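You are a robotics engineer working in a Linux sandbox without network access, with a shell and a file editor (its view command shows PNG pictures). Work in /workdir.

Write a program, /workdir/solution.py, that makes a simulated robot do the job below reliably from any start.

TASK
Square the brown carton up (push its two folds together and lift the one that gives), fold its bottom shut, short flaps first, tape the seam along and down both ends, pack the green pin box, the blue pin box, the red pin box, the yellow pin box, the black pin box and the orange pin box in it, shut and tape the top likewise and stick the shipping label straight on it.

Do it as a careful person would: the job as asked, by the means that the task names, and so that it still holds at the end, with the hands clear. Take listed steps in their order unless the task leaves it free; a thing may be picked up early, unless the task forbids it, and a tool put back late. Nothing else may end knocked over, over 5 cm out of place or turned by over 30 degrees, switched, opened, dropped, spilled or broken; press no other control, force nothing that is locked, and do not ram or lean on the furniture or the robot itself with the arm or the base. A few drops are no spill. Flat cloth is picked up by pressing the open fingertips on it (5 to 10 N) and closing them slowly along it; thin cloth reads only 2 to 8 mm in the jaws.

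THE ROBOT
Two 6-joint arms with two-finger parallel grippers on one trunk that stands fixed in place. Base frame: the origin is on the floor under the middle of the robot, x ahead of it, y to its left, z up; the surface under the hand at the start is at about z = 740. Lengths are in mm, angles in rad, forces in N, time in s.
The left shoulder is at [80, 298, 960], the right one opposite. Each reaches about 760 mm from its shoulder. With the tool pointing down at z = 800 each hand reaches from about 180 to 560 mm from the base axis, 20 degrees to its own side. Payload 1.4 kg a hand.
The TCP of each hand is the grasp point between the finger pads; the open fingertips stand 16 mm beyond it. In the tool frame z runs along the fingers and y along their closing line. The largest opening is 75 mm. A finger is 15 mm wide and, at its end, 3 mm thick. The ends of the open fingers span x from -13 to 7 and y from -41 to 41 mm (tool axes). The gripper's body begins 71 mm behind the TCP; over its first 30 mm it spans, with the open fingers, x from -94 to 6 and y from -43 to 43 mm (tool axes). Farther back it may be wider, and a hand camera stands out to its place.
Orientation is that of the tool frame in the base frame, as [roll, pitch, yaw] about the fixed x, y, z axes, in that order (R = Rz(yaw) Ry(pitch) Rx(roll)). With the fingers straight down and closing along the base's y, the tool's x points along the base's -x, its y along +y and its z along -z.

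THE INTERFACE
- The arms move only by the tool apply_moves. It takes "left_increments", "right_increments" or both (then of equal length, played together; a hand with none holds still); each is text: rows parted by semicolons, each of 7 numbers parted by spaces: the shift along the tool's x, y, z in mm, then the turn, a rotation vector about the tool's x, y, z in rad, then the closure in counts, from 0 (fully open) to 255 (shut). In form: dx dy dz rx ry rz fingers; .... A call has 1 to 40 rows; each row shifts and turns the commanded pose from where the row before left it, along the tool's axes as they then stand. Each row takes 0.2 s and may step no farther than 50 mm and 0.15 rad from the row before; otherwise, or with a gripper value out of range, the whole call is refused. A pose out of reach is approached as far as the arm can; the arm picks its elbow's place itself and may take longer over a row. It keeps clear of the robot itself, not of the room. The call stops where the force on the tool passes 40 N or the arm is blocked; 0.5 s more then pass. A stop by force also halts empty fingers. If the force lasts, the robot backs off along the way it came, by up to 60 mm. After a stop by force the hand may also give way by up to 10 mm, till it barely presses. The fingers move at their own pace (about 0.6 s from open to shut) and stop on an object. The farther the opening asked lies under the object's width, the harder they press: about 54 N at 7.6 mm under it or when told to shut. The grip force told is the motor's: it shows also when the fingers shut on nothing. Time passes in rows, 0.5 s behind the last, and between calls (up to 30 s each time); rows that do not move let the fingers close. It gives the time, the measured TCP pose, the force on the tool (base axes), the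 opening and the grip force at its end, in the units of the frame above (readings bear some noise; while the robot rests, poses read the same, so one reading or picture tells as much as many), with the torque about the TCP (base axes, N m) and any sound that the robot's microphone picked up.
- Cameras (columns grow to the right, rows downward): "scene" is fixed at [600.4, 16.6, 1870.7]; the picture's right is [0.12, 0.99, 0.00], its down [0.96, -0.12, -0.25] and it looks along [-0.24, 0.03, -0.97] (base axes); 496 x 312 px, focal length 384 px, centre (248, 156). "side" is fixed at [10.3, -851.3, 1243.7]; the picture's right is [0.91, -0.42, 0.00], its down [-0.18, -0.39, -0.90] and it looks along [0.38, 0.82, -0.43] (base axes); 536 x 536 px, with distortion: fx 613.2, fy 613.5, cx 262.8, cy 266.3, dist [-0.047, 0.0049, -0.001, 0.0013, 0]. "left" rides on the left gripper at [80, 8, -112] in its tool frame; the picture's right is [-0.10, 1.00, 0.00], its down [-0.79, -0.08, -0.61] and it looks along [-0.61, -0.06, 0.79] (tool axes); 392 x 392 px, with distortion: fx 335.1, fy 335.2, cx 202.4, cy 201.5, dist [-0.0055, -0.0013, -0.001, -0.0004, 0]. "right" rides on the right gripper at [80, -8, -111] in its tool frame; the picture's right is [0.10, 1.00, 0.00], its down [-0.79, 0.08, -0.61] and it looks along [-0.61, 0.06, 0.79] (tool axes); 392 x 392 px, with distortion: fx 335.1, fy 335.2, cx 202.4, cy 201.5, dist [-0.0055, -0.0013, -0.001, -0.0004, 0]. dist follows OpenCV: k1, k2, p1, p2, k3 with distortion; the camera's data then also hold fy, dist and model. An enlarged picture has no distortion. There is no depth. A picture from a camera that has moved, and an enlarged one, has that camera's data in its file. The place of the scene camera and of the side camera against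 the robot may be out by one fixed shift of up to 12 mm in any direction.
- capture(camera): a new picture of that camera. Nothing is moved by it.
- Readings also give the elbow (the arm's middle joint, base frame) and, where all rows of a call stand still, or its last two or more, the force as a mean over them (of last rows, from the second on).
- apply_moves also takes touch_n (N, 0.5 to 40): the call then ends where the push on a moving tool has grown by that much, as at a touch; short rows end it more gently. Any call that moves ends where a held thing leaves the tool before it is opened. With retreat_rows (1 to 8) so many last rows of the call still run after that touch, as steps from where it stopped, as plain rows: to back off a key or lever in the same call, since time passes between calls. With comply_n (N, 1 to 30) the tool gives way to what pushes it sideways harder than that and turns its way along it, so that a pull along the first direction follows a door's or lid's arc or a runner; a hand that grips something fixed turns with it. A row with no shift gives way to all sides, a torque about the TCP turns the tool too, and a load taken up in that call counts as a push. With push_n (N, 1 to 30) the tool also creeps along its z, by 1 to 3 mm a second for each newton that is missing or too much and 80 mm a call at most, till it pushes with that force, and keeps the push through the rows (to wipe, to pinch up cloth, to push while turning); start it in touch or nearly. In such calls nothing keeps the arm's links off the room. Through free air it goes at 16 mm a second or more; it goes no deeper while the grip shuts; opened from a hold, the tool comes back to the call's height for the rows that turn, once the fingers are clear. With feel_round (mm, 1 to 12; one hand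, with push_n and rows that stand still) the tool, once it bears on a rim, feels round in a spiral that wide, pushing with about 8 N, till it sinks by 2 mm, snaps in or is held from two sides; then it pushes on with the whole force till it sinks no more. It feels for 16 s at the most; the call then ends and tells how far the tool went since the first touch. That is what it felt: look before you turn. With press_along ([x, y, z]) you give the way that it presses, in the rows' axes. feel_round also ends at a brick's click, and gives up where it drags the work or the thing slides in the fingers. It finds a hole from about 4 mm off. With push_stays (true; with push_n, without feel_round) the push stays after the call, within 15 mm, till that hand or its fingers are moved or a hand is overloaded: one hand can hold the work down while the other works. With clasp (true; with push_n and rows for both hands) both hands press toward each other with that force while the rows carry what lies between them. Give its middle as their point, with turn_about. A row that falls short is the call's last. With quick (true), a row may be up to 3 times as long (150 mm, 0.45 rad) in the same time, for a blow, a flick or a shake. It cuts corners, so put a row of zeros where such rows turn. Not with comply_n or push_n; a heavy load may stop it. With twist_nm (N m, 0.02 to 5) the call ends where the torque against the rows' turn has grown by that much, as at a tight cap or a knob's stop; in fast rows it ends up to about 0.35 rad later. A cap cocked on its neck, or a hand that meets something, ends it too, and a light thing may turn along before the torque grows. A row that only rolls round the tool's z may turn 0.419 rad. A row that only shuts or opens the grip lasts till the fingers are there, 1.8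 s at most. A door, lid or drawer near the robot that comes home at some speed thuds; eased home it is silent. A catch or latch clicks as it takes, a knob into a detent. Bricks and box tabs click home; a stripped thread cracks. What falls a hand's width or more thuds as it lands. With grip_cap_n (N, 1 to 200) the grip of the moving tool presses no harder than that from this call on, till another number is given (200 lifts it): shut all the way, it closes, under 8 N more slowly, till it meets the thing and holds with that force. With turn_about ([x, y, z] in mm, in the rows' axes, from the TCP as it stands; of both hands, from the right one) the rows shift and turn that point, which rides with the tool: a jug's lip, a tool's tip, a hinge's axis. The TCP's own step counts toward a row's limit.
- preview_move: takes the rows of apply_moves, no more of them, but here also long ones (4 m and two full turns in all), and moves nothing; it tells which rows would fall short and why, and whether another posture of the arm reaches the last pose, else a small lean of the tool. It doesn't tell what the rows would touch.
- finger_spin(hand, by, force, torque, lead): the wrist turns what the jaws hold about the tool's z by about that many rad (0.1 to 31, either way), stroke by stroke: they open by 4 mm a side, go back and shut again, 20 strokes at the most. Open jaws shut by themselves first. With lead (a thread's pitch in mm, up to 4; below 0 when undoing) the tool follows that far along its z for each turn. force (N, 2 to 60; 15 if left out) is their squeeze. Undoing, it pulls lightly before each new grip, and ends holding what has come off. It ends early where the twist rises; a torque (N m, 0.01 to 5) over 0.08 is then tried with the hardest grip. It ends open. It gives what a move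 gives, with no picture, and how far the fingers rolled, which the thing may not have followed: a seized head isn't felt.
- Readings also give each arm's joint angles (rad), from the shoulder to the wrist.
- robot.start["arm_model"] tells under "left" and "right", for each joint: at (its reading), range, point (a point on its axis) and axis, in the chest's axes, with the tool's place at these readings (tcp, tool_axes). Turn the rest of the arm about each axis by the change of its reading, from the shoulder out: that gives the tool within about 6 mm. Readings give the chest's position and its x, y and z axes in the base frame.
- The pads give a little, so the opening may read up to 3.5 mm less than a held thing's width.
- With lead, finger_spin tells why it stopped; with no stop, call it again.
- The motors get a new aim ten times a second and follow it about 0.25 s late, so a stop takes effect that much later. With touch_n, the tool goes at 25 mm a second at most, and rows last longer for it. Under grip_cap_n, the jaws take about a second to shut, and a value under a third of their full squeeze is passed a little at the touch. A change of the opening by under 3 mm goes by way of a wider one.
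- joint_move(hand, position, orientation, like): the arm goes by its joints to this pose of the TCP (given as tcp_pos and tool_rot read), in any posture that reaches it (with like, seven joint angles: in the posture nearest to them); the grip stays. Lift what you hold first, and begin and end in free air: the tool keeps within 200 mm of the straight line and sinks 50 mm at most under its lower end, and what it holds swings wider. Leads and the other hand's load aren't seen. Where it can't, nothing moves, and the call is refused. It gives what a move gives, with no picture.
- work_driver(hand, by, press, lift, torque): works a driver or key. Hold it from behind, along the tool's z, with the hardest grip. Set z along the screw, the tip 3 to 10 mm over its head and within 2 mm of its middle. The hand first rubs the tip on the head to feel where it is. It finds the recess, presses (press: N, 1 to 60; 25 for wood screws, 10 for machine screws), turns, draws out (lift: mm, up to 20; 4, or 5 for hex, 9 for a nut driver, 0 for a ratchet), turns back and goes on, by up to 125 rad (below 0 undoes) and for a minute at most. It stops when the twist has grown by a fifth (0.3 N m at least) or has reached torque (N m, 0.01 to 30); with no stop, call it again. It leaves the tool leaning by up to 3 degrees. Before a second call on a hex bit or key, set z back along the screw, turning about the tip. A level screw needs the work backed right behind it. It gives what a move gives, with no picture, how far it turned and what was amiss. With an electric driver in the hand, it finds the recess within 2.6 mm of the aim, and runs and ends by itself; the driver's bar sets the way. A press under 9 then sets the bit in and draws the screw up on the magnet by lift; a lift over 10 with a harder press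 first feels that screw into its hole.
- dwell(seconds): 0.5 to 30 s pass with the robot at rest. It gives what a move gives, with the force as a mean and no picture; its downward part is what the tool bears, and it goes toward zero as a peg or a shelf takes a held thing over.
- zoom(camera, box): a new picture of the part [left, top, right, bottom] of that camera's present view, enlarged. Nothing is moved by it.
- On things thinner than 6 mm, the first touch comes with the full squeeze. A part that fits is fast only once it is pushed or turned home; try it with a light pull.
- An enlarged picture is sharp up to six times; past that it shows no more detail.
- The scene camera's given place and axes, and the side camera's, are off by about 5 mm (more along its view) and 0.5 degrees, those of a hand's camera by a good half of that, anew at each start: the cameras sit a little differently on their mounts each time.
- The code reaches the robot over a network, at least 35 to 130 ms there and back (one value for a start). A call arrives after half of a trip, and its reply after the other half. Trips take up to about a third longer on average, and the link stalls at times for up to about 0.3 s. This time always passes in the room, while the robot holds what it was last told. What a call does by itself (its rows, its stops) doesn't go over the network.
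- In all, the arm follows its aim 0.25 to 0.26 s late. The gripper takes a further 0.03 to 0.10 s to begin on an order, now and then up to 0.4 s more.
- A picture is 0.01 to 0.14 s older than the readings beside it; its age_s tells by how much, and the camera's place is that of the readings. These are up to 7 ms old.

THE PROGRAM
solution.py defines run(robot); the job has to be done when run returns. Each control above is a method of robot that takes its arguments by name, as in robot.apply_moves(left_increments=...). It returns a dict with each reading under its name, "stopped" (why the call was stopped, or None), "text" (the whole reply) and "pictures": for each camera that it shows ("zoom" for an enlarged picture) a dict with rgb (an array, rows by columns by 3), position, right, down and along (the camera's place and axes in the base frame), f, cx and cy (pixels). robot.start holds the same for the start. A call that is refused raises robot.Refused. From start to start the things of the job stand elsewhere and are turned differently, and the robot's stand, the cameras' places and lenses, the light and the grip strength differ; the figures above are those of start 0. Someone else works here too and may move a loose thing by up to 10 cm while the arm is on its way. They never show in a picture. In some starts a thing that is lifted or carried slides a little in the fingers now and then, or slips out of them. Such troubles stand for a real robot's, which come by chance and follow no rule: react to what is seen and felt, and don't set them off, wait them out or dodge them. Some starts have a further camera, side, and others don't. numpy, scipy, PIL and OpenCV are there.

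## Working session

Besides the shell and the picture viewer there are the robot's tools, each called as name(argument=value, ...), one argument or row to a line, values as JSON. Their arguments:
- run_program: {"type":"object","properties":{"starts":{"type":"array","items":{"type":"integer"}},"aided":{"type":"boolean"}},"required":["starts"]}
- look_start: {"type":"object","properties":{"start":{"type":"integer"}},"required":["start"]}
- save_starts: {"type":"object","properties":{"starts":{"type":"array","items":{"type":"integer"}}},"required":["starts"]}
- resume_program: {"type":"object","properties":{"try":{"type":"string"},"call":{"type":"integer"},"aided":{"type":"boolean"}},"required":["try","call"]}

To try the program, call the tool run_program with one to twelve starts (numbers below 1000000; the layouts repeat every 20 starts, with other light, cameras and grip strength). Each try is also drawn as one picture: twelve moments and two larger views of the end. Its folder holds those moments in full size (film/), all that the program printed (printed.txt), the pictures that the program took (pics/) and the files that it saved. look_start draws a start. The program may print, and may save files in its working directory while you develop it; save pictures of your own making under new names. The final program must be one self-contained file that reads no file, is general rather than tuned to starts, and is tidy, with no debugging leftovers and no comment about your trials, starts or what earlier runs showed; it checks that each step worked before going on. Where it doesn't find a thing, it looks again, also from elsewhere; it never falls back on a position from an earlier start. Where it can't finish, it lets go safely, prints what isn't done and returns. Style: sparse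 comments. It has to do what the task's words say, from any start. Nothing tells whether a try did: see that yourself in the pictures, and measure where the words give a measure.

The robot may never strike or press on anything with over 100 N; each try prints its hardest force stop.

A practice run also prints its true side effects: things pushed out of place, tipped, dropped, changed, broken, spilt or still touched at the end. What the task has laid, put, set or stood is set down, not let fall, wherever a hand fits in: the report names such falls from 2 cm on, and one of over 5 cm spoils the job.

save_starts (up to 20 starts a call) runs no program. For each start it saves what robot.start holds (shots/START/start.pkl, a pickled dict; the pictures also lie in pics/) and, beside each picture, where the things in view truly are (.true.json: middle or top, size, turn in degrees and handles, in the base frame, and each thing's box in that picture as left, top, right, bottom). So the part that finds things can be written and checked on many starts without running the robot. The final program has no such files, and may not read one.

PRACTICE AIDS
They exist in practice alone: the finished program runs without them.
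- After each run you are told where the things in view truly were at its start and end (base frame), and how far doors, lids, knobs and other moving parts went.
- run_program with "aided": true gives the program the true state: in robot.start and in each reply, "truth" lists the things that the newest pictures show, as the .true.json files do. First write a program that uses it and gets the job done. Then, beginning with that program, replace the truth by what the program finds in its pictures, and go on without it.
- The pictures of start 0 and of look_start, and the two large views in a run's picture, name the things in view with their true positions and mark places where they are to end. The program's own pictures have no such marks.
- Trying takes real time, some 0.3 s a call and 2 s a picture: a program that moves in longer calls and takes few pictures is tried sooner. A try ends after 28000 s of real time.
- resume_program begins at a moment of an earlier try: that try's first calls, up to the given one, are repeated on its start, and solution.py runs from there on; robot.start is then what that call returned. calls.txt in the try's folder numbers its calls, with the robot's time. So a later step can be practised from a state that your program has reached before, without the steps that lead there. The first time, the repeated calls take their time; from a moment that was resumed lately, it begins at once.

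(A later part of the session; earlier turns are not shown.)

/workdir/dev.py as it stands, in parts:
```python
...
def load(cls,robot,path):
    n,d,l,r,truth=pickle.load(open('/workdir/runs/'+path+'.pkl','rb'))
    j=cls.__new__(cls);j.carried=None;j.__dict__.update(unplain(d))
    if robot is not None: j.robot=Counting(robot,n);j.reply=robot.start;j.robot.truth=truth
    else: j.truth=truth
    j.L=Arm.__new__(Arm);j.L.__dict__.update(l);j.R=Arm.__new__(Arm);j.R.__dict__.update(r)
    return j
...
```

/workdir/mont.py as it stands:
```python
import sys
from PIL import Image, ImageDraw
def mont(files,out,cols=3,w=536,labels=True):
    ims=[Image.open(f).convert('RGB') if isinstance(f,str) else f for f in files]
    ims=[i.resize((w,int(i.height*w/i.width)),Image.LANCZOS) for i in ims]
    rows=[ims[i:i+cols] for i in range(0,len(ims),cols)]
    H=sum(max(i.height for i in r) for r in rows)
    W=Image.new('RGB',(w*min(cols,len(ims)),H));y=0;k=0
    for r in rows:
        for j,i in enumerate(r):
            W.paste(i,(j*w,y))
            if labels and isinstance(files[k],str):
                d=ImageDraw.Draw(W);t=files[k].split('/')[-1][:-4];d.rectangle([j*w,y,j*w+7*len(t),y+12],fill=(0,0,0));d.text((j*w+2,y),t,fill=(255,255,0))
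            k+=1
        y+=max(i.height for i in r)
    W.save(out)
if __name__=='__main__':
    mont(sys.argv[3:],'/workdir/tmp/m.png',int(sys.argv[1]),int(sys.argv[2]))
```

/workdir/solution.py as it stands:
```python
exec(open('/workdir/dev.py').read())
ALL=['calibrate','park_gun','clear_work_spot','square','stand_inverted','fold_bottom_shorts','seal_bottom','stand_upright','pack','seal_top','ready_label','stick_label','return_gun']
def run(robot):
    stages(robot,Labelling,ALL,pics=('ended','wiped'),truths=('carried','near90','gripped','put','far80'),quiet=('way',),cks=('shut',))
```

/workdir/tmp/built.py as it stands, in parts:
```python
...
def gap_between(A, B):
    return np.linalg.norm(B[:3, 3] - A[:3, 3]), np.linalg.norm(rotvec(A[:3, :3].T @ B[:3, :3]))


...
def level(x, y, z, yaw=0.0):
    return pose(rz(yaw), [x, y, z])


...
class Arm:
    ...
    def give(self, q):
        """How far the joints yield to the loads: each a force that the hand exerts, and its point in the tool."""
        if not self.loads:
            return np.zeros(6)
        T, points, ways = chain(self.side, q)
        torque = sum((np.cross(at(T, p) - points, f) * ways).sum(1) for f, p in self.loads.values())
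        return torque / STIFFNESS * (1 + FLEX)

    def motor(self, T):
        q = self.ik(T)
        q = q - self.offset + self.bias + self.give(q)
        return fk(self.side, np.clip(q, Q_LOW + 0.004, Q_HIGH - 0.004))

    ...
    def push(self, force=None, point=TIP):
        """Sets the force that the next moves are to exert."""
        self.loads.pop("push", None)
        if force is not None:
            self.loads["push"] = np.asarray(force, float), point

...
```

View /workdir/runs/053_start12/film.png

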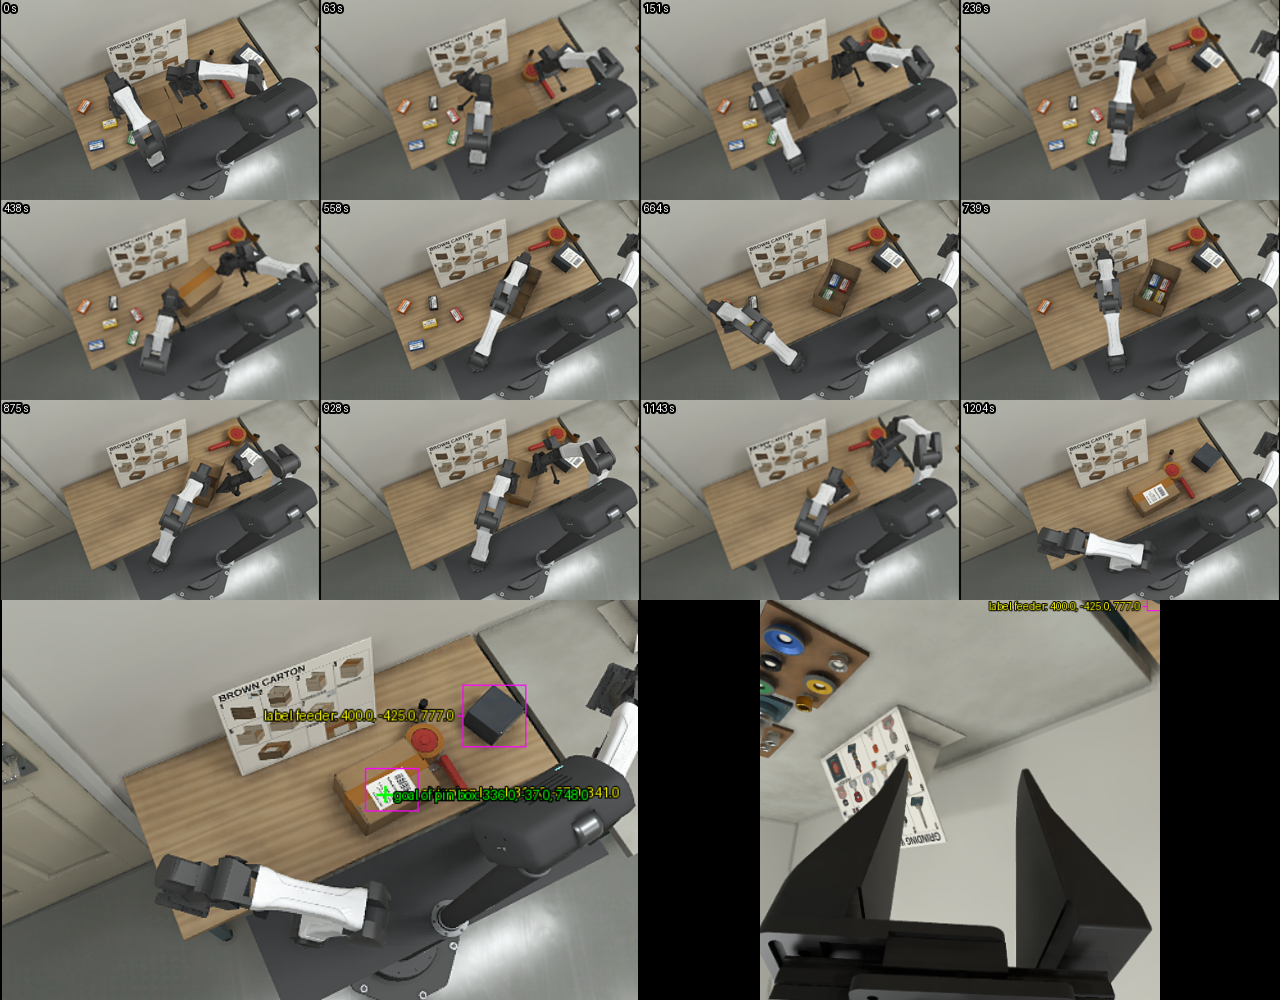

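```bash
cd /workdir; for k in 0 1 2 9 10 4 7 12 15 17 18; do echo "== $k"; awk '/CHECKPOINT square/{f=1;print prev} {prev=$0} f{print; n++} n>6{exit}' runs/053_start$k/log.txt | cut -c1-200; done
```

```text
== 0
167s #95 locate 0 (0.35) <437,42,740|5.7> from <430,48,740|6.6> C[437, 54, 742] yaw-85 tilt0
CHECKPOINT square call 95 t 166.9
167s #95 clasp (45,55,-90) 0.53 
167s #95 clasp (27,70,90) 0.83 
178s #101 clasped [5.5 115.2 9.2] [-0.7 -114.8 6.0] 
190s #109 carried [-11.8 102.2 -11.2] [-7.4 -108.0 4.1] C[309, -9, 849] yaw-72 tilt60 backW=131 leftW=49 rightW=49
198s #113 locate 0 (0.10) <394,-13,740|10.5> from <368,-40,740|0.0> C[279, -12, 802] yaw-77 tilt25 rightW=58
198s #114 locate 0 (0.23) <413,-85,740|15.5> from <368,-40,740|0.0> C[279, -12, 802] yaw-77 tilt25 rightW=58
== 1
151s #90 locate 0 (0.35) <375,115,740|-1.2> from <373,94,740|-0.1> C[378, 100, 742] yaw-91 tilt0 leftW=83
CHECKPOINT square call 90 t 150.7
151s #90 clasp (35,65,-90) 0.39 
151s #90 clasp (35,55,90) 0.08 
164s #96 clasped [12.6 121.6 4.5] [-0.5 -110.4 8.3] 
177s #104 carried [24.6 114.6 -50.0] [-11.3 -107.9 3.1] C[359, -56, 757] yaw-82 tilt8
185s #108 locate 0 (0.27) <342,-17,740|5.6> from <363,-40,740|0.0> C[355, -43, 742] yaw-84 tilt0 rightW=83
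185s #109 locate 0 (0.28) <412,-10,740|5.4> from <363,-40,740|0.0> C[355, -43, 742] yaw-84 tilt0 rightW=83
== 2
174s #103 locate 0 (0.35) <339,67,740|1.1> from <335,51,740|0.9> C[341, 59, 742] yaw-89 tilt0 gun[170, -522, 769] yaw-5 tilt0 leftW=82
CHECKPOINT square call 103 t 174.5
174s #103 clasp (35,60,-90) 0.47 
174s #103 clasp (35,50,90) 0.26 
185s #109 clasped [12.2 119.1 10.8] [-0.1 -113.3 5.1] 
197s #117 carried [-0.8 118.4 -33.5] [-6.0 -113.0 -1.7] C[323, -38, 755] yaw-84 tilt6 backW=97 leftW=83 rightW=83
206s #121 locate 0 (0.30) <296,-24,740|4.5> from <330,-40,740|0.0> C[322, -26, 742] yaw-85 tilt0 gun[170, -522, 769] yaw-5 tilt0 rightW=82
CHECKPOINT stand_inverted call 121 t 205.6
== 9
184s #98 locate 0 (0.32) <322,107,740|-0.6> from <318,80,740|0.4> C[325, 91, 742] yaw-91 tilt0 gun[493, -442, 769] yaw74 tilt0 leftW=84
CHECKPOINT square call 98 t 184.1
184s #98 clasp (35,45,-90) 0.35 
184s #98 clasp (45,50,90) 0.02 
198s #104 clasped [3.7 117.8 2.4] [2.4 -116.8 5.8] 
210s #112 carried [-7.9 105.6 2.1] [-18.2 -103.4 11.7] C[305, -99, 772] yaw-80 tilt15 backW=50 leftW=130 rightW=130
220s #116 locate 0 (0.19) <314,-81,740|8.4> from <321,-40,740|0.0> C[306, -88, 742] yaw-82 tilt0 backW=96 gun[493, -442, 769] yaw74 tilt0 rightW=84
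220s #117 locate 0 (0.24) <246,-95,740|8.9> from <321,-40,740|0.0> C[306, -88, 742] yaw-82 tilt0 backW=96 gun[493, -442, 769] yaw74 tilt0 rightW=84
== 10
226s #140 locate 0 (0.31) <329,-52,740|-2.8> from <320,-63,740|-1.6> C[330, -49, 742] yaw-93 tilt0 rightW=81
CHECKPOINT square call 140 t 225.6
226s #140 clasp (45,50,-90) 0.51 
226s #140 clasp (35,60,90) 0.50 
236s #146 clasped [6.2 118.1 9.5] [-0.1 -116.5 5.2] 
247s #154 carried [-13.1 105.0 -11.7] [-10.0 -108.1 0.4] C[311, -3, 774] yaw-98 tilt17 backW=125 leftW=55 rightW=55
256s #158 locate 0 (0.34) <360,-78,740|-6.9> from <330,-40,740|0.0> rightW=74
CHECKPOINT stand_inverted call 158 t 255.6
== 4
181s #101 locate 0 (0.31) <308,2,740|4.4> from <303,-14,740|5.9> C[311, -11, 742] yaw-86 tilt0 gun[180, -552, 769] yaw-15 tilt0 rightW=82
CHECKPOINT square call 101 t 181.1
181s #101 clasp (35,40,-90) 0.23 
181s #101 clasp (27,60,90) 0.61 
192s #105 clasped [-4.1 114.4 5.3] [-2.2 -115.9 2.2] 
203s #113 carried [-7.2 112.6 -2.0] [-5.0 -115.2 3.5] C[241, -48, 869] yaw-89 tilt90
212s #117 locate 0 (0.42) <323,-40,740|0.1> from <320,-40,740|0.0> C[241, -48, 869] yaw-89 tilt90 gun[180, -552, 769] yaw-15 tilt0
CHECKPOINT stand_inverted call 117 t 212.1
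== 7
178s #106 locate 0 (0.33) <383,-14,740|-5.5> from <376,-35,740|-3.6> C[385, -26, 742] yaw-95 tilt0
CHECKPOINT square call 106 t 178.3
178s #106 clasp (35,50,90) 0.52 
178s #106 clasp (35,55,90) 0.41 
191s #110 clasped [-3.4 113.1 3.3] [3.1 -118.1 3.5] 
202s #118 carried [-9.9 113.6 -3.4] [-6.5 -115.0 2.1] C[251, -44, 869] yaw-89 tilt90
210s #122 locate 0 (0.53) <331,-39,740|0.7> from <330,-40,740|0.0> C[250, -43, 869] yaw-89 tilt90
CHECKPOINT stand_inverted call 122 t 209.8
== 12
174s #94 locate 0 (0.35) <366,127,740|-3.6> from <359,99,740|-2.5> C[365, 117, 742] yaw-93 tilt0 leftW=84
CHECKPOINT square call 94 t 173.9
174s #94 clasp (35,65,-90) 0.39 
174s #94 clasp (35,55,90) 0.11 
184s #98 clasped [2.2 118.5 4.1] [-2.4 -115.3 5.6] 
197s #106 carried [-2.0 115.2 -1.9] [-4.8 -116.9 8.1] C[251, -35, 869] yaw-88 tilt90
206s #110 locate 0 (0.49) <332,-40,740|1.4> from <330,-40,740|0.0> C[249, -35, 869] yaw-88 tilt90
CHECKPOINT stand_inverted call 110 t 205.7
== 15
275s #164 locate 0 (0.31) <320,-79,740|6.7> from <315,-89,740|6.5> C[319, -74, 742] yaw-83 tilt0 backW=99 gun[255, -542, 769] yaw35 tilt0 rightW=81
CHECKPOINT square call 164 t 274.8
275s #164 clasp (35,45,90) 0.03 
275s #164 clasp (35,65,90) 0.65 
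285s #169 clasped [-1.3 113.0 9.1] [1.6 -118.8 3.2] 
296s #177 carried [-6.8 115.4 -2.4] [-7.8 -115.3 4.4] C[245, -34, 871] yaw-87 tilt90
304s #181 locate 0 (0.40) <325,-40,740|2.2> from <330,-40,740|0.0> C[244, -33, 869] yaw-88 tilt90 gun[255, -542, 769] yaw35 tilt0
CHECKPOINT stand_inverted call 181 t 304.1
== 17
175s #101 locate 0 (0.35) <455,38,740|-1.5> from <447,36,740|0.6> gun[377, -394, 769] yaw45 tilt0
CHECKPOINT square call 101 t 174.8
175s #101 clasp (35,70,-90) 0.69 
175s #101 clasp (35,70,90) 0.39 
185s #105 clasped [1.6 115.9 2.6] [1.0 -115.9 4.6] 
198s #113 carried [-23.2 110.1 -1.9] [-25.9 -116.6 6.5] C[343, -35, 904] yaw-89 tilt106
206s #117 locate 0 (0.40) <392,-42,740|1.7> from <431,-40,740|0.0> C[306, -36, 869] yaw-86 tilt90 gun[377, -394, 769] yaw45 tilt0
CHECKPOINT stand_inverted call 117 t 206.5
== 18
184s #106 locate 0 (0.27) <332,21,740|7.1> from <324,-0,740|7.9> C[337, 13, 742] yaw-83 tilt0
CHECKPOINT square call 106 t 184.0
184s #106 clasp (35,45,-90) 0.21 
184s #106 clasp (27,65,90) 0.47 
196s #112 clasped [-0.3 117.6 0.2] [-0.1 -115.6 3.4] 
207s #120 carried [-5.0 116.5 -9.5] [-0.7 -116.0 1.9] C[290, -37, 870] yaw-87 tilt90
216s #124 locate 0 (0.38) <370,-39,740|2.3> from <370,-40,740|0.0> C[290, -38, 869] yaw-87 tilt90
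CHECKPOINT stand_inverted call 124 t 216.2
```

```bash
cd /workdir; for k in 0 1 2 9 10; do ls runs/053_start$k/film | tr '\n' ' '; echo; done; ls runs/053_start1; sed -n 95,106p runs/053_start1/calls.txt | cut -c1-200; cat src/a_kin.py | sed -n 95,182p
```

```text
00_0s.png 01_23s.png 02_52s.png 03_73s.png 04_95s.png 05_114s.png 06_137s.png 07_163s.png 08_190s.png 09_225s.png 10_251s.png 11_264s.png 
00_0s.png 01_18s.png 02_41s.png 03_67s.png 04_89s.png 05_107s.png 06_134s.png 07_159s.png 08_189s.png 09_220s.png 10_255s.png 11_262s.png 
00_0s.png 01_24s.png 02_53s.png 03_83s.png 04_100s.png 05_119s.png 06_144s.png 07_170s.png 08_197s.png 09_242s.png 10_284s.png 11_291s.png 
00_0s.png 01_19s.png 02_44s.png 03_69s.png 04_91s.png 05_115s.png 06_144s.png 07_169s.png 08_204s.png 09_228s.png 10_256s.png 11_264s.png 
00_0s.png 01_31s.png 02_57s.png 03_83s.png 04_101s.png 05_115s.png 06_148s.png 07_178s.png 08_226s.png 09_276s.png 10_299s.png 11_323s.png 
calls.txt
ck_calibrate.pkl
ck_clear_work_spot.pkl
ck_park_gun.pkl
ck_square.pkl
ck_stand_inverted.pkl
film
film.png
h_above_36.pkl
log.txt
pics
printed.txt
s01_locate.png
s02_locate.png
s03_locate.png
s04_locate.png
s05_locate.png
s06_locate.png
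s07_failed_side.png
s08_failed.png
s09_locate.png
s10_locate.png
s11_locate.png
s12_locate.png
s13_failed_side.png
s14_failed.png
s15_locate.png
s16_locate.png
s17_locate.png
s18_locate.png
s19_failed_side.png
s20_failed.png
s21_failed_side.png
s22_failed.png
solution.py
v_108.pkl
v_109.pkl
v_123.pkl
v_124.pkl
v_126.pkl
v_128.pkl
v_135.pkl
v_136.pkl
v_138.pkl
v_140.pkl
v_147.pkl
v_148.pkl
v_150.pkl
v_152.pkl
v_90.pkl
95 162.4 s apply_moves
96 164.4 s apply_moves
97 165.6 s apply_moves
98 168.6 s apply_moves
99 170.3 s apply_moves
100 172.1 s apply_moves
101 174.0 s apply_moves
102 175.3 s apply_moves
103 176.7 s apply_moves
104 176.8 s capture
105 178.1 s apply_moves
106 179.1 s apply_moves


def chain(side, q):
    """Tool pose, and a point on and the direction of each joint axis. side: +1 right, -1 left."""
    base = vec(60, -300 * side, 960)
    A = rz(side * q[0])
    shoulder = base + 20 * A[:, 0]
    elbow = shoulder + A @ ry(q[1]) @ vec(0, 0, 264)
    pitch = elbow + A @ ry(q[1] + q[2] - math.pi / 2) @ vec(245, 0, 60)
    B = A @ ry(q[1] + q[2] + q[3] - math.pi)
    wrist = pitch - 74 * B[:, 2]
    R = B @ rx(-side * (q[4] - math.pi / 2)) @ rz(-side * q[5]) @ DOWN
    points = np.array([base, shoulder, elbow, pitch, wrist, wrist])
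    ways = np.array([side * Z, A[:, 1], A[:, 1], A[:, 1], -side * B[:, 0], side * R[:, 2]])
    return pose(R, wrist + R @ WRIST_TO_TCP), points, ways


def fk(side, q):
    return chain(side, q)[0]


def ik(side, T):
    """Joint angles (elbow up) and their least margin to a limit in rad; below 0 out of reach."""
    R = T[:3, :3]
    w = T[:3, 3] - R @ WRIST_TO_TCP - vec(60, -300 * side, 960)
    az = math.atan2(w[1], w[0])
    M = rz(-az) @ R @ DOWN
    phi = math.atan2(M[0, 2], M[2, 2])
    lean = -math.asin(max(-1.0, min(1.0, M[1, 2])))
    roll = math.atan2(M[1, 0], M[1, 1])
    r = math.hypot(w[0], w[1]) - 20 + 74 * math.sin(phi)
    h = w[2] + 74 * math.cos(phi)
    upper, fore = 264.0, math.hypot(245, 60)
    c = (r * r + h * h - upper ** 2 - fore ** 2) / (2 * upper * fore)
    bend = math.acos(max(-1.0, min(1.0, c)))
    q2 = math.atan2(r, h) - math.atan2(fore * math.sin(bend), upper + fore * math.cos(bend))
    q3 = bend + math.atan2(60, 245)
    q = vec(side * az, q2, q3, wrap(phi + math.pi - q2 - q3), math.pi / 2 - side * lean, -side * roll)
    margin = min((q - Q_LOW).min(), (Q_HIGH - q).min(), bend - 0.25 if c < 1 else -0.25 - (c - 1))
    return q, margin


def tip(point, z, x, back=16.0):
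    """Tool pose with the fingertips at a point."""
    R = axes(z, x)
    return pose(R, np.asarray(point, float) - back * R[:, 2])


HAND = np.array([[-68, 0, -90, 44], [-20, 0, -90, 44], [-44, 0, -135, 40], [-32, 0, -52, 26], [-12, 0, -20, 14],
                 [40, 0, -110, 10], [87, 0, -120, 20]], float)
# The hand as the robot itself keeps it clear of its body.
HULL = np.array([[-52, 0, -72, 43], [-25, 0, -84, 40], [-43, 0, -139, 31], [-89, 0, -113, 11], [81, 0, -121, 19]]
                + [[x, s * y, z, r] for s in (-1, 1)
                   for x, y, z, r in ((-1, 35, 9, 10), (-18, 26, -32, 32), (-80, 47, -62, 19), (-8, 43, -56, 23))], float)
LINKS = np.vstack([np.linspace(*np.eye(5)[[a, a + 1]], n) for a, n in ((0, 7), (2, 5), (3, 3))])


def body(side, q, opening=0.0, load=None):
    """The arm as balls (x, y, z, radius), the hand and its load last."""
    T, points, _ = chain(side, q)
    knee = points[2] + rz(side * q[0]) @ ry(q[1] + q[2] - math.pi / 2) @ vec(60, 0, 60)
    links = LINKS @ np.c_[[points[1], points[2], knee, points[3], points[4]], [40, 40, 36, 38, 40]]
    fingers = [[x, s * (opening / 2 + y), z, r] for s in (-1, 1) for x, y, z, r in ((-2, 2, 10, 6), (-10, 4, -25, 12))]
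    hand = np.vstack([HAND, fingers] + ([] if load is None else [load]))
    return np.vstack([links, placed(T, hand)])


def between(balls, others):
    return (np.linalg.norm(balls[:, None, :3] - others[:, :3], axis=2) - balls[:, 3:] - others[:, 3]).min()


def outside(balls, blocks):
    """Least distance of the balls from any of the blocks, each a pose and half sizes."""
    poses, halves = map(np.array, zip(*blocks))
    d = abs((balls[:, :3] - poses[:, None, :3, 3]) @ poses[:, :3, :3]) - halves[:, None]
    return (np.sqrt((np.maximum(d, 0) ** 2).sum(2)) + np.minimum(d.max(2), 0) - balls[:, 3]).min()


def block(frame, x0, x1, y0, y1, z0, z1):
    return frame @ pose(None, vec(x0 + x1, y0 + y1, z0 + z1) / 2), vec(x1 - x0, y1 - y0, z1 - z0) / 2


def placed(T, balls):
    return np.c_[at(T, balls[:, :3]), balls[:, 3]]


def level(x, y, z, yaw=0.0):
    return pose(rz(yaw), [x, y, z])
```

```bash
cd /workdir; python3 mont.py 3 520 runs/053_start0/film/08_190s.png runs/053_start2/film/08_197s.png runs/053_start9/film/08_204s.png runs/053_start1/film/07_159s.png runs/053_start1/s07_failed_side.png runs/053_start9/s0*failed_side.png | tail -1; python3 -c "
from PIL import Image;print(Image.open('runs/053_start0/film/08_190s.png').size, Image.open('tmp/m.png').size)"
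```

```text
(640, 400) (1560, 1365)
```

View /workdir/tmp/m.png

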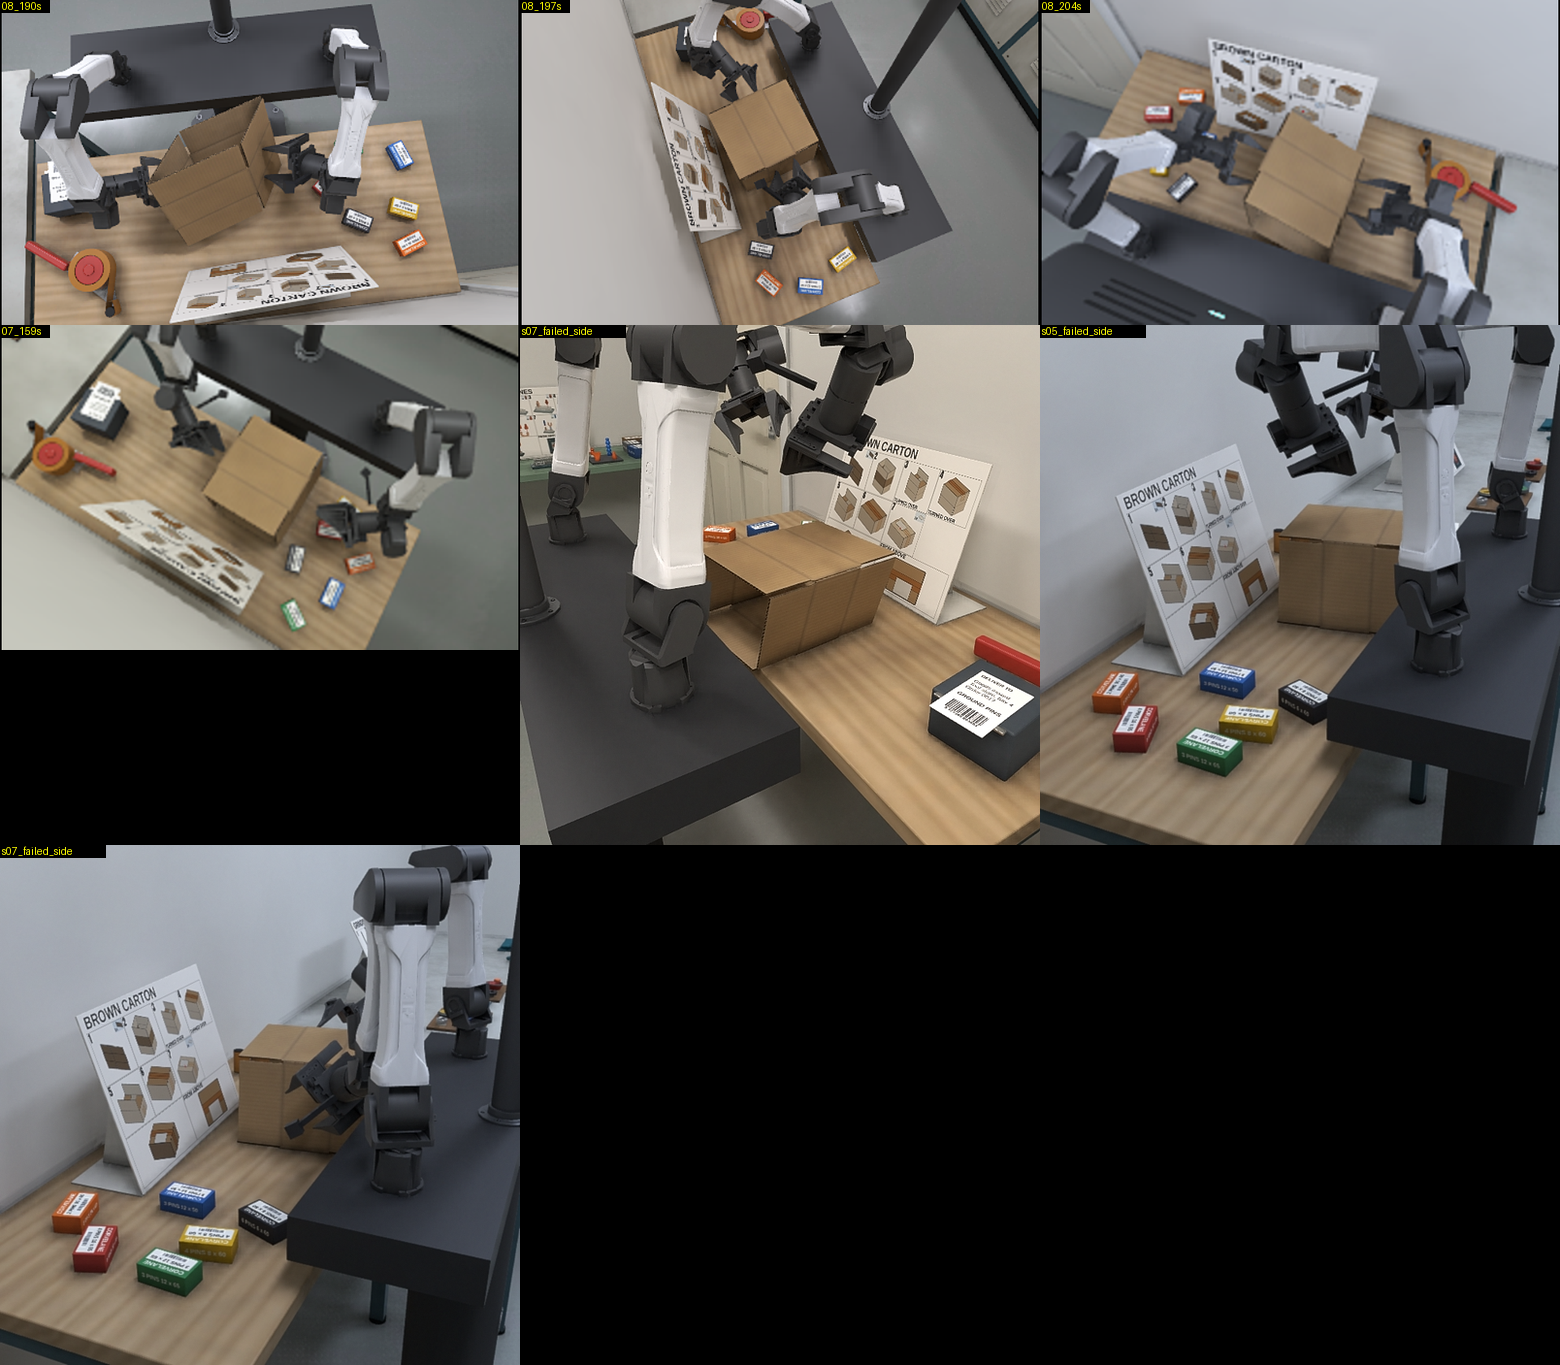

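```bash
cd /workdir; grep -n -A7 "CHECKPOINT clear_work_spot" runs/053_start16/log.txt | cut -c1-220; sed -n 66,73p runs/053_start16/calls.txt; echo; grep -A60 "CHECKPOINT clear_work_spot" runs/053_start15/log.txt | grep -v failed | cut -c1-200 | head -42; grep -n STIFFNESS src/a_kin.py; for k in 0 1 2 4 7 9 10 12 17 18; do grep -E "lifted" runs/053_start$k/log.txt | cut -c1-160; done
```

```text
5:CHECKPOINT clear_work_spot call 52 t 85.3
6-92s #54 flat 0.31 <435,64,740|-9.7> C[439, 57, 742] yaw-100 tilt0 gun[327, -489, 769] yaw54 tilt0
7-111s #64 flat 0.27 <424,63,740|-9.1> C[427, 56, 742] yaw-99 tilt0 gun[327, -489, 769] yaw54 tilt0
8-123s #69 met [22.4 114.0 1.2] [11.9 -268.6 0.7] [1.5 3.3 4.5] [-0.1 -0.9 -0.4] 
9-   STOP 72 stopped in row 3 (right hand): the arm was blocked; the commanded pose [-0.4, 0.4, 0.8] [0.9, -0.2, 0.0]
10-128s #74 failed stopped in row 3 (right hand): the arm was blocked; the commanded pose is now the measured C[429, 60, 742] yaw-99 tilt0 backW=178 box[323, 270, 755]t0 box[353, 371, 755]t0 box[494, 281, 755]t0 box[464,
11-142s #83 flat 0.29 <423,60,740|-10.7> C[426, 53, 742] yaw-101 tilt0 gun[327, -489, 769] yaw54 tilt0
12-155s #89 met [23.8 115.0 1.7] [11.7 -268.6 0.7] [2.5 4.4 2.7] [-1.3 -1.0 1.1] 
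66 118.2 s apply_moves
67 118.9 s apply_moves
68 120.9 s apply_moves
69 123.1 s apply_moves
70 124.8 s apply_moves
71 126.0 s apply_moves
72 127.7 s apply_moves
73 127.7 s zoom

CHECKPOINT clear_work_spot call 68 t 98.0
102s #70 flat 0.32 <321,-112,740|6.5> C[321, -110, 742] yaw-84 tilt0 gun[255, -542, 769] yaw35 tilt0
   STOP 75 stopped in row 8 (left hand): the force on the tool passed its limit a [0.4, -0.1, 0.4] [0.5, -1.3, -0.2]
127s #85 flat 0.31 <318,-109,740|5.9> C[319, -107, 742] yaw-84 tilt0 gun[255, -542, 769] yaw35 tilt0
   STOP 90 stopped in row 7 (left hand): the force on the tool passed its limit a [-0.5, 0.5, 0.3] [-0.1, 0.6, -0.2]
154s #100 flat 0.32 <317,-102,740|6.2> C[317, -100, 742] yaw-84 tilt0 gun[255, -542, 769] yaw35 tilt0
   STOP 105 stopped in row 6 (left hand): the force on the tool passed its limit a [0.1, 0.3, 0.4] [-0.3, 0.3, -0.5]
180s #115 flat 0.32 <317,-102,740|6.3> C[317, -100, 742] yaw-84 tilt0 gun[255, -542, 769] yaw35 tilt0
   STOP 120 stopped in row 6 (left hand): the force on the tool passed its limit a [0.1, -0.3, 0.6] [0.0, 0.9, 0.3]
206s #130 flat 0.32 <316,-96,740|6.5> C[316, -94, 742] yaw-84 tilt0 gun[255, -542, 769] yaw35 tilt0
219s #135 met [14.8 109.1 2.0] [15.3 -274.9 -1.0] [-1.1 3.9 2.6] [0.7 -1.7 -0.3] 
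223s #138 squeezed -1.10 2.79 [16.1 110.8 1.5] [13.4 -271.8 -0.3] [-2.9 20.1 1.3] [2.3 -21.4 0.5] 
227s #139 lifted 8.12 [16.3 109.8 1.3] [12.6 -260.3 57.4] [-2.6 25.1 -1.7] [1.3 -25.5 7.4] 
236s #145 upright [15.0 109.2 1.9] [11.2 -90.3 142.8] 
256s #155 top [17.7 107.8 2.1] [15.4 -128.4 162.7] [1.1 -1.4 7.6] 
261s #157 past 100 [0.7 -6.5 -2.7] [0.4 -1.6 5.2] 
262s #158 past 115 [0.3 -6.1 -4.8] [2.0 0.2 3.0] 
264s #159 past 130 [-1.6 -9.2 -0.9] [0.9 -0.9 1.3] 
266s #160 past 140 [2.4 -7.0 12.6] [-1.3 -3.7 7.5] 
275s #164 locate 0 (0.31) <320,-79,740|6.7> from <315,-89,740|6.5> C[319, -74, 742] yaw-83 tilt0 backW=99 gun[255, -542, 769] yaw35 tilt0 rightW=81
CHECKPOINT square call 164 t 274.8
275s #164 clasp (35,45,90) 0.03 
275s #164 clasp (35,65,90) 0.65 
285s #169 clasped [-1.3 113.0 9.1] [1.6 -118.8 3.2] 
296s #177 carried [-6.8 115.4 -2.4] [-7.8 -115.3 4.4] C[245, -34, 871] yaw-87 tilt90
304s #181 locate 0 (0.40) <325,-40,740|2.2> from <330,-40,740|0.0> C[244, -33, 869] yaw-88 tilt90 gun[255, -542, 769] yaw35 tilt0
CHECKPOINT stand_inverted call 181 t 304.1
312s #186 shorts 40 
314s #187 shorts 80 
319s #190 creased 9.30 8.30 
325s #194 locate 0 (0.40,0.30) <324,-38,740|1.2> from <325,-40,740|2.2> C[244, -36, 869] yaw-88 tilt90 gun[255, -542, 769] yaw35 tilt0 rbf=96
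CHECKPOINT fold_bottom_shorts call 194 t 325.3
325s #195 locate 0 (0.40) <324,-38,740|1.0> from <324,-38,740|1.2> C[244, -36, 869] yaw-88 tilt90 gun[255, -542, 769] yaw35 tilt0 rbf=96
325s #195 clasp (81.50,0,50) 0.90 
336s #200 drawing 2.60 
348s #207 locate 0 (0.47) <346,-143,740|34.3> from <353,-145,740|36.8> C[279, -183, 869] yaw-54 tilt90 gun[255, -542, 769] yaw35 tilt0 rbf=96
358s #213 pinch 2.60 
362s #214 far55 
362s #214 clasp (55,0.70,90) 0.80 
371s #219 far80 [5.8 43.8 182.4] C[275, -178, 869] yaw-53 tilt90 lbf=96 rbf=96
373s #220 far90 [33.7 45.2 182.5] 
382s #225 near90 [29.4 45.4 181.8] [-21.7 -62.4 181.0] C[270, -181, 869] yaw-53 tilt90 lbf=96 rbf=96
16:STIFFNESS = np.array([80.0, 80.0, 80.0, 10.2, 10.2, 10.2]) * 1000
121s #69 lifted 13.16 [21.7 105.9 2.5] [7.7 -254.8 65.2] [-3.6 25.1 1.4] [1.5 -23.8 8.4] 
104s #64 lifted 11.33 [23.1 106.0 1.9] [17.2 -256.3 62.4] [0.2 23.9 0.3] [-3.0 -24.2 8.1] 
127s #77 lifted 9.23 [24.9 107.9 2.3] [12.7 -259.5 59.2] [-0.9 24.4 0.2] [-1.3 -24.3 7.2] 
132s #76 lifted 9.38 [16.8 107.8 5.4] [13.9 -257.2 58.1] [-3.0 22.9 0.2] [-0.2 -23.1 6.0] 
130s #80 lifted 8.71 [20.3 107.2 2.5] [8.9 -258.8 59.2] [1.2 26.3 -0.4] [-3.5 -24.5 7.2] 
135s #72 lifted 9.34 [23.3 107.9 -0.7] [16.7 -258.2 63.0] [-0.9 24.2 0.3] [-1.3 -25.0 8.4] 
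178s #114 lifted 9.45 [14.6 108.6 5.5] [15.8 -261.3 61.4] [-0.4 26.3 -0.5] [-1.5 -24.1 6.8] 
127s #68 lifted 8.12 [23.8 109.6 1.3] [6.3 -260.8 59.7] [0.9 26.5 0.1] [-5.9 -25.9 8.6] 
128s #75 lifted 10.80 [29.9 107.5 0.3] [3.4 -256.1 63.3] [1.6 25.6 0.5] [-3.9 -24.4 8.4] 
136s #81 lifted 7.82 [21.5 107.6 0.0] [6.6 -263.1 57.9] [-4.3 26.8 0.8] [1.3 -24.9 8.2] 
```

```bash
cd /workdir; cat > t_blk.py <<'E'
exec(open('dev.py').read())
np.set_printoptions(precision=2,suppress=True,linewidth=200)
for k,F in ((16,(424,63,-9.1)),(16,(412,44,-13)),(17,(447,36,.6)),(12,(359,99,-2.5)),(0,(430,48,6.6)),(7,(376,-35,-3.6)),(15,(317,-102,6.3)),(10,(320,-63,-1.6)),(1,(373,94,0))):
    j=load(Labelling,None,f'053_start{k}/ck_clear_work_spot');F=level(F[0],F[1],TABLE,rad(F[2]));v=F[:3,1];R=j.R
    T=F@tip([15,-272,2],vec(.3,-.05,-1),-X);out=[]
    for f in (0,14,21,27):
        R.push(f*v,vec(0,0,10));M=R.motor(T)
        if f==0: M0=M
        out.append('%d: %.0fmm %.2frad'%(f,*gap_between(M,M0)))
    print(k,*out,R.ik(T),R.give(R.ik(T)),ik(1,M)[1].round(2))
E
python3 t_blk.py; cat runs/053_start16/log.txt | sed -n 8,9p
```

```text
16 0: 0mm 0.00rad 14: 89mm 0.34rad 21: 133mm 0.51rad 27: 170mm 0.65rad [0.31 0.5  2.16 0.25 1.74 0.44] [ 0.11 -0.03 -0.07 -0.32 -0.44  0.12] 0.97
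16 0: 0mm 0.00rad 14: 90mm 0.35rad 21: 135mm 0.52rad 27: 173mm 0.67rad [0.29 0.41 2.31 0.19 1.76 0.49] [ 0.09 -0.04 -0.08 -0.35 -0.43  0.12] 0.83
17 0: 0mm 0.00rad 14: 79mm 0.29rad 21: 119mm 0.43rad 27: 152mm 0.56rad [0.2  0.71 1.8  0.35 1.67 0.17] [ 0.14 -0.01 -0.03 -0.13 -0.48  0.12] 1.16
12 0: 0mm 0.00rad 14: 87mm 0.33rad 21: 131mm 0.50rad 27: 167mm 0.64rad [0.42 0.53 2.16 0.21 1.74 0.44] [ 0.11 -0.03 -0.07 -0.32 -0.44  0.12] 0.96
0 0: 0mm 0.00rad 14: 79mm 0.28rad 21: 117mm 0.42rad 27: 150mm 0.54rad [0.22 0.73 1.75 0.37 1.65 0.08] [ 0.15 -0.01 -0.01 -0.07 -0.49  0.12] 1.13
7 0: 0mm 0.00rad 14: 63mm 0.27rad 21: 94mm 0.41rad 27: 120mm 0.53rad [-0.01  0.42  2.31  0.12  1.63  0.04] [ 0.11 -0.   -0.01 -0.04 -0.49  0.12] 0.74
15 0: 0mm 0.00rad 14: 72mm 0.30rad 21: 107mm 0.44rad 27: 136mm 0.57rad [-0.19  0.43  2.3   0.11  1.53 -0.3 ] [ 0.1   0.02  0.05  0.21 -0.47  0.12] 0.7
10 0: 0mm 0.00rad 14: 59mm 0.27rad 21: 88mm 0.40rad 27: 112mm 0.52rad [-0.08  0.36  2.45  0.04  1.6  -0.06] [ 0.1   0.    0.01  0.04 -0.49  0.12] 0.59
1 0: 0mm 0.00rad 14: 82mm 0.32rad 21: 123mm 0.48rad 27: 157mm 0.61rad [0.38 0.51 2.15 0.23 1.72 0.35] [ 0.11 -0.03 -0.06 -0.26 -0.46  0.12] 0.96
123s #69 met [22.4 114.0 1.2] [11.9 -268.6 0.7] [1.5 3.3 4.5] [-0.1 -0.9 -0.4] 
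   STOP 72 stopped in row 3 (right hand): the arm was blocked; the commanded pose [-0.4, 0.4, 0.8] [0.9, -0.2, 0.0]
```

```bash
cd /workdir; awk '/started/{f=1} f{print; n++} n>34{exit}' runs/053_start4/log.txt | cut -c1-170; echo; awk '/started/{f=1} f{print; n++} n>24{exit}' runs/053_start15/log.txt | cut -c1-150; python3 - <<'E'
import pickle
for k in range(20):
    d=pickle.load(open(f'/workdir/tmp/lay{k}.pkl','rb'));print(k,d['leaflet'][:2,3].round(),end='; ')
E
```

```text
364s #202 started 
366s #203 clasp (20,1.10,0.80,0) 1.00 
374s #207 roll -15 12 [-2.2 -13.9 11.2] [4.7 -0.6 0.0] 7 
377s #208 roll 25 12 [-2.8 18.7 10.7] [6.0 3.2 0.0] 9 
380s #209 roll 55 12 [-1.5 51.8 11.1] [6.8 5.1 0.0] 11 
382s #210 roll 80 12 [0.0 83.8 11.2] [6.8 2.9 0.0] 13 
383s #211 roll 93 12 [0.6 99.0 11.0] [6.5 -0.7 0.0] 14 
   TEXT 212 right hand out of reach, approached as far as the arm can: row 1 (row 1: the arm would meet the robot's body; short by 3.0 mm and 0.0 rad)
384s #212 roll 103 12 [0.9 99.7 10.9] [6.1 1.3 0.0] 14 
384s #212 laid 
   TEXT 213 right hand out of reach, approached as far as the arm can: row 1 (row 1: the arm would meet the robot's body; short by 17.0 mm and 0.105 rad)
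385s #213 roll 103 12 [1.0 101.0 9.7] [5.6 2.5 0.0] 14 
   TEXT 214 right hand out of reach, approached as far as the arm can: row 1 (row 1: the arm would meet the robot's body; short by 11.0 mm and 0.07 rad)
386s #214 roll 103 12 [0.8 102.8 9.0] [5.2 2.6 0.0] 14 
   TEXT 215 right hand out of reach, approached as far as the arm can: row 1 (row 1: the arm would meet the robot's body; short by 5.0 mm and 0.0 rad)
387s #215 roll 120 12 [0.9 102.6 8.4] [4.8 13.0 0.0] 14 
   TEXT 216 right hand out of reach, approached as far as the arm can: row 1 (row 1: the arm would meet the robot's body; short by 6.0 mm and 0.0 rad)
388s #216 roll 130 2 [0.9 102.0 8.3] [4.2 14.0 -3.8] 14 
   TEXT 217 right hand out of reach, approached as far as the arm can: row 1 (row 1: the arm would meet the robot's body; short by 5.0 mm and 0.0 rad)
388s #217 roll 130 -10 [0.9 101.9 9.0] [3.7 14.0 -14.0] 14 
390s #218 roll 127 -10 [-1.8 75.7 6.9] [4.6 0.0 -14.0] 15 
   SOUND 219 ['heard: snap']
391s #219 roll 127 -10 [-2.6 48.9 8.9] [5.9 0.0 -14.0] 15 
393s #220 roll 127 -26 [-3.8 47.2 4.1] [7.8 0.0 -14.0] 16 
395s #221 roll 127 -42 [-5.6 37.3 4.8] [10.6 0.0 -14.0] 17 
396s #222 roll 127 -54.00 [-8.1 29.1 5.6] [14.0 0.0 -14.0] 0 
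396s #222 down 
398s #223 roll 127 -52.00 [-7.7 13.2 7.9] [14.0 0.0 -14.0] 0 
400s #224 roll 127 -52.00 [-8.8 -0.6 5.7] [14.0 0.0 -14.0] 0 
402s #225 roll 127 -52.00 [-2.9 -4.8 1.4] [14.0 0.0 -14.0] 0 
404s #226 roll 138 -52.00 [1.0 27.2 3.4] [13.4 14.0 -14.0] 0 
406s #227 roll 150 -10 [5.9 160.9 -35.5] [9.9 7.5 1.3] 1 
408s #228 roll 150 60 [-1.1 153.8 33.1] [10.6 5.2 14.0] 1 
408s #229 ended False C[254, -216, 869] yaw-59 tilt90 gun[284, -98, 1087] yaw175 tilt82 lbf=96 rbf=94
408s #231 failed the tape did not come off in one piece C[254, -216, 869] yaw-59 tilt90 gun[284, -98, 1087] yaw175 tilt82 lbf=96 rbf=94 box[208, 188, 755]t0 box[288, 354,

440s #262 started 
441s #263 clasp (20,1.10,0.80,0) 1.00 
448s #267 roll -15 12 [1.7 -14.2 13.6] [-2.1 -0.6 0.0] 7 
451s #268 roll 25 12 [-1.0 21.7 14.1] [-1.6 1.3 0.0] 9 
454s #269 roll 55 12 [-3.4 49.7 12.2] [0.1 4.5 0.0] 11 
456s #270 roll 80 12 [-2.8 76.0 11.3] [1.5 6.9 0.0] 12 
457s #271 roll 93 12 [-0.0 93.5 12.3] [1.5 6.6 0.0] 13 
458s #272 roll 103 12 [1.8 104.1 12.6] [0.6 6.0 0.0] 14 
458s #272 laid 
459s #273 roll 103 12 [1.4 103.5 13.2] [-0.1 5.7 0.0] 14 
460s #274 roll 103 12 [0.4 103.2 13.5] [-0.2 5.6 0.0] 14 
461s #275 roll 120 12 [0.9 120.0 13.6] [-0.7 5.6 0.0] 14 
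462s #276 roll 130 2 [-0.5 128.4 3.8] [-0.4 6.5 -1.1] 14 
463s #277 roll 130 -10 [2.2 133.2 -4.6] [-1.7 4.6 -4.3] 14 
464s #278 roll 127 -10 [2.6 131.1 -14.1] [-3.0 0.0 -1.9] 14 
466s #279 roll 127 -10 [4.4 128.5 -10.5] [-5.2 0.0 -1.6] 15 
467s #280 roll 127 -26 [-1.0 128.8 -24.3] [-4.7 0.0 -2.6] 16 
468s #281 roll 127 -42 [-1.5 128.8 -42.2] [-3.9 0.0 -2.4] 17 
470s #282 roll 127 -54.00 [-1.5 129.0 -54.4] [-3.2 0.0 -2.2] 0 
470s #282 down 
   SOUND 283 ['heard: snap']
472s #283 roll 127 -52.00 [-0.9 130.5 -55.3] [-2.7 0.0 -0.2] 0 
473s #284 roll 138 -52.00 [-2.8 136.1 -53.5] [-1.0 1.2 0.7] 0 
474s #285 roll 150 -10 [-2.0 147.1 -11.7] [0.1 2.9 1.7] 0 
476s #286 roll 150 60 [1.5 150.9 57.7] [-0.8 2.4 3.1] 0 
0 [589.  40.]; 1 [583.   5.]; 2 [475. -18.]; 3 [545.  29.]; 4 [471. -65.]; 5 [544.  32.]; 6 [ 487. -137.]; 7 [535. -89.]; 8 [595.  33.]; 9 [472.  79.]; 10 [487. -98.]; 11 [580. -44.]; 12 [540.  83.]; 13 [520.  82.]; 14 [490. -37.]; 15 [ 491. -120.]; 16 [580.   4.]; 17 [652. -32.]; 18 [591. -88.]; 19 [580.  66.]; 
```

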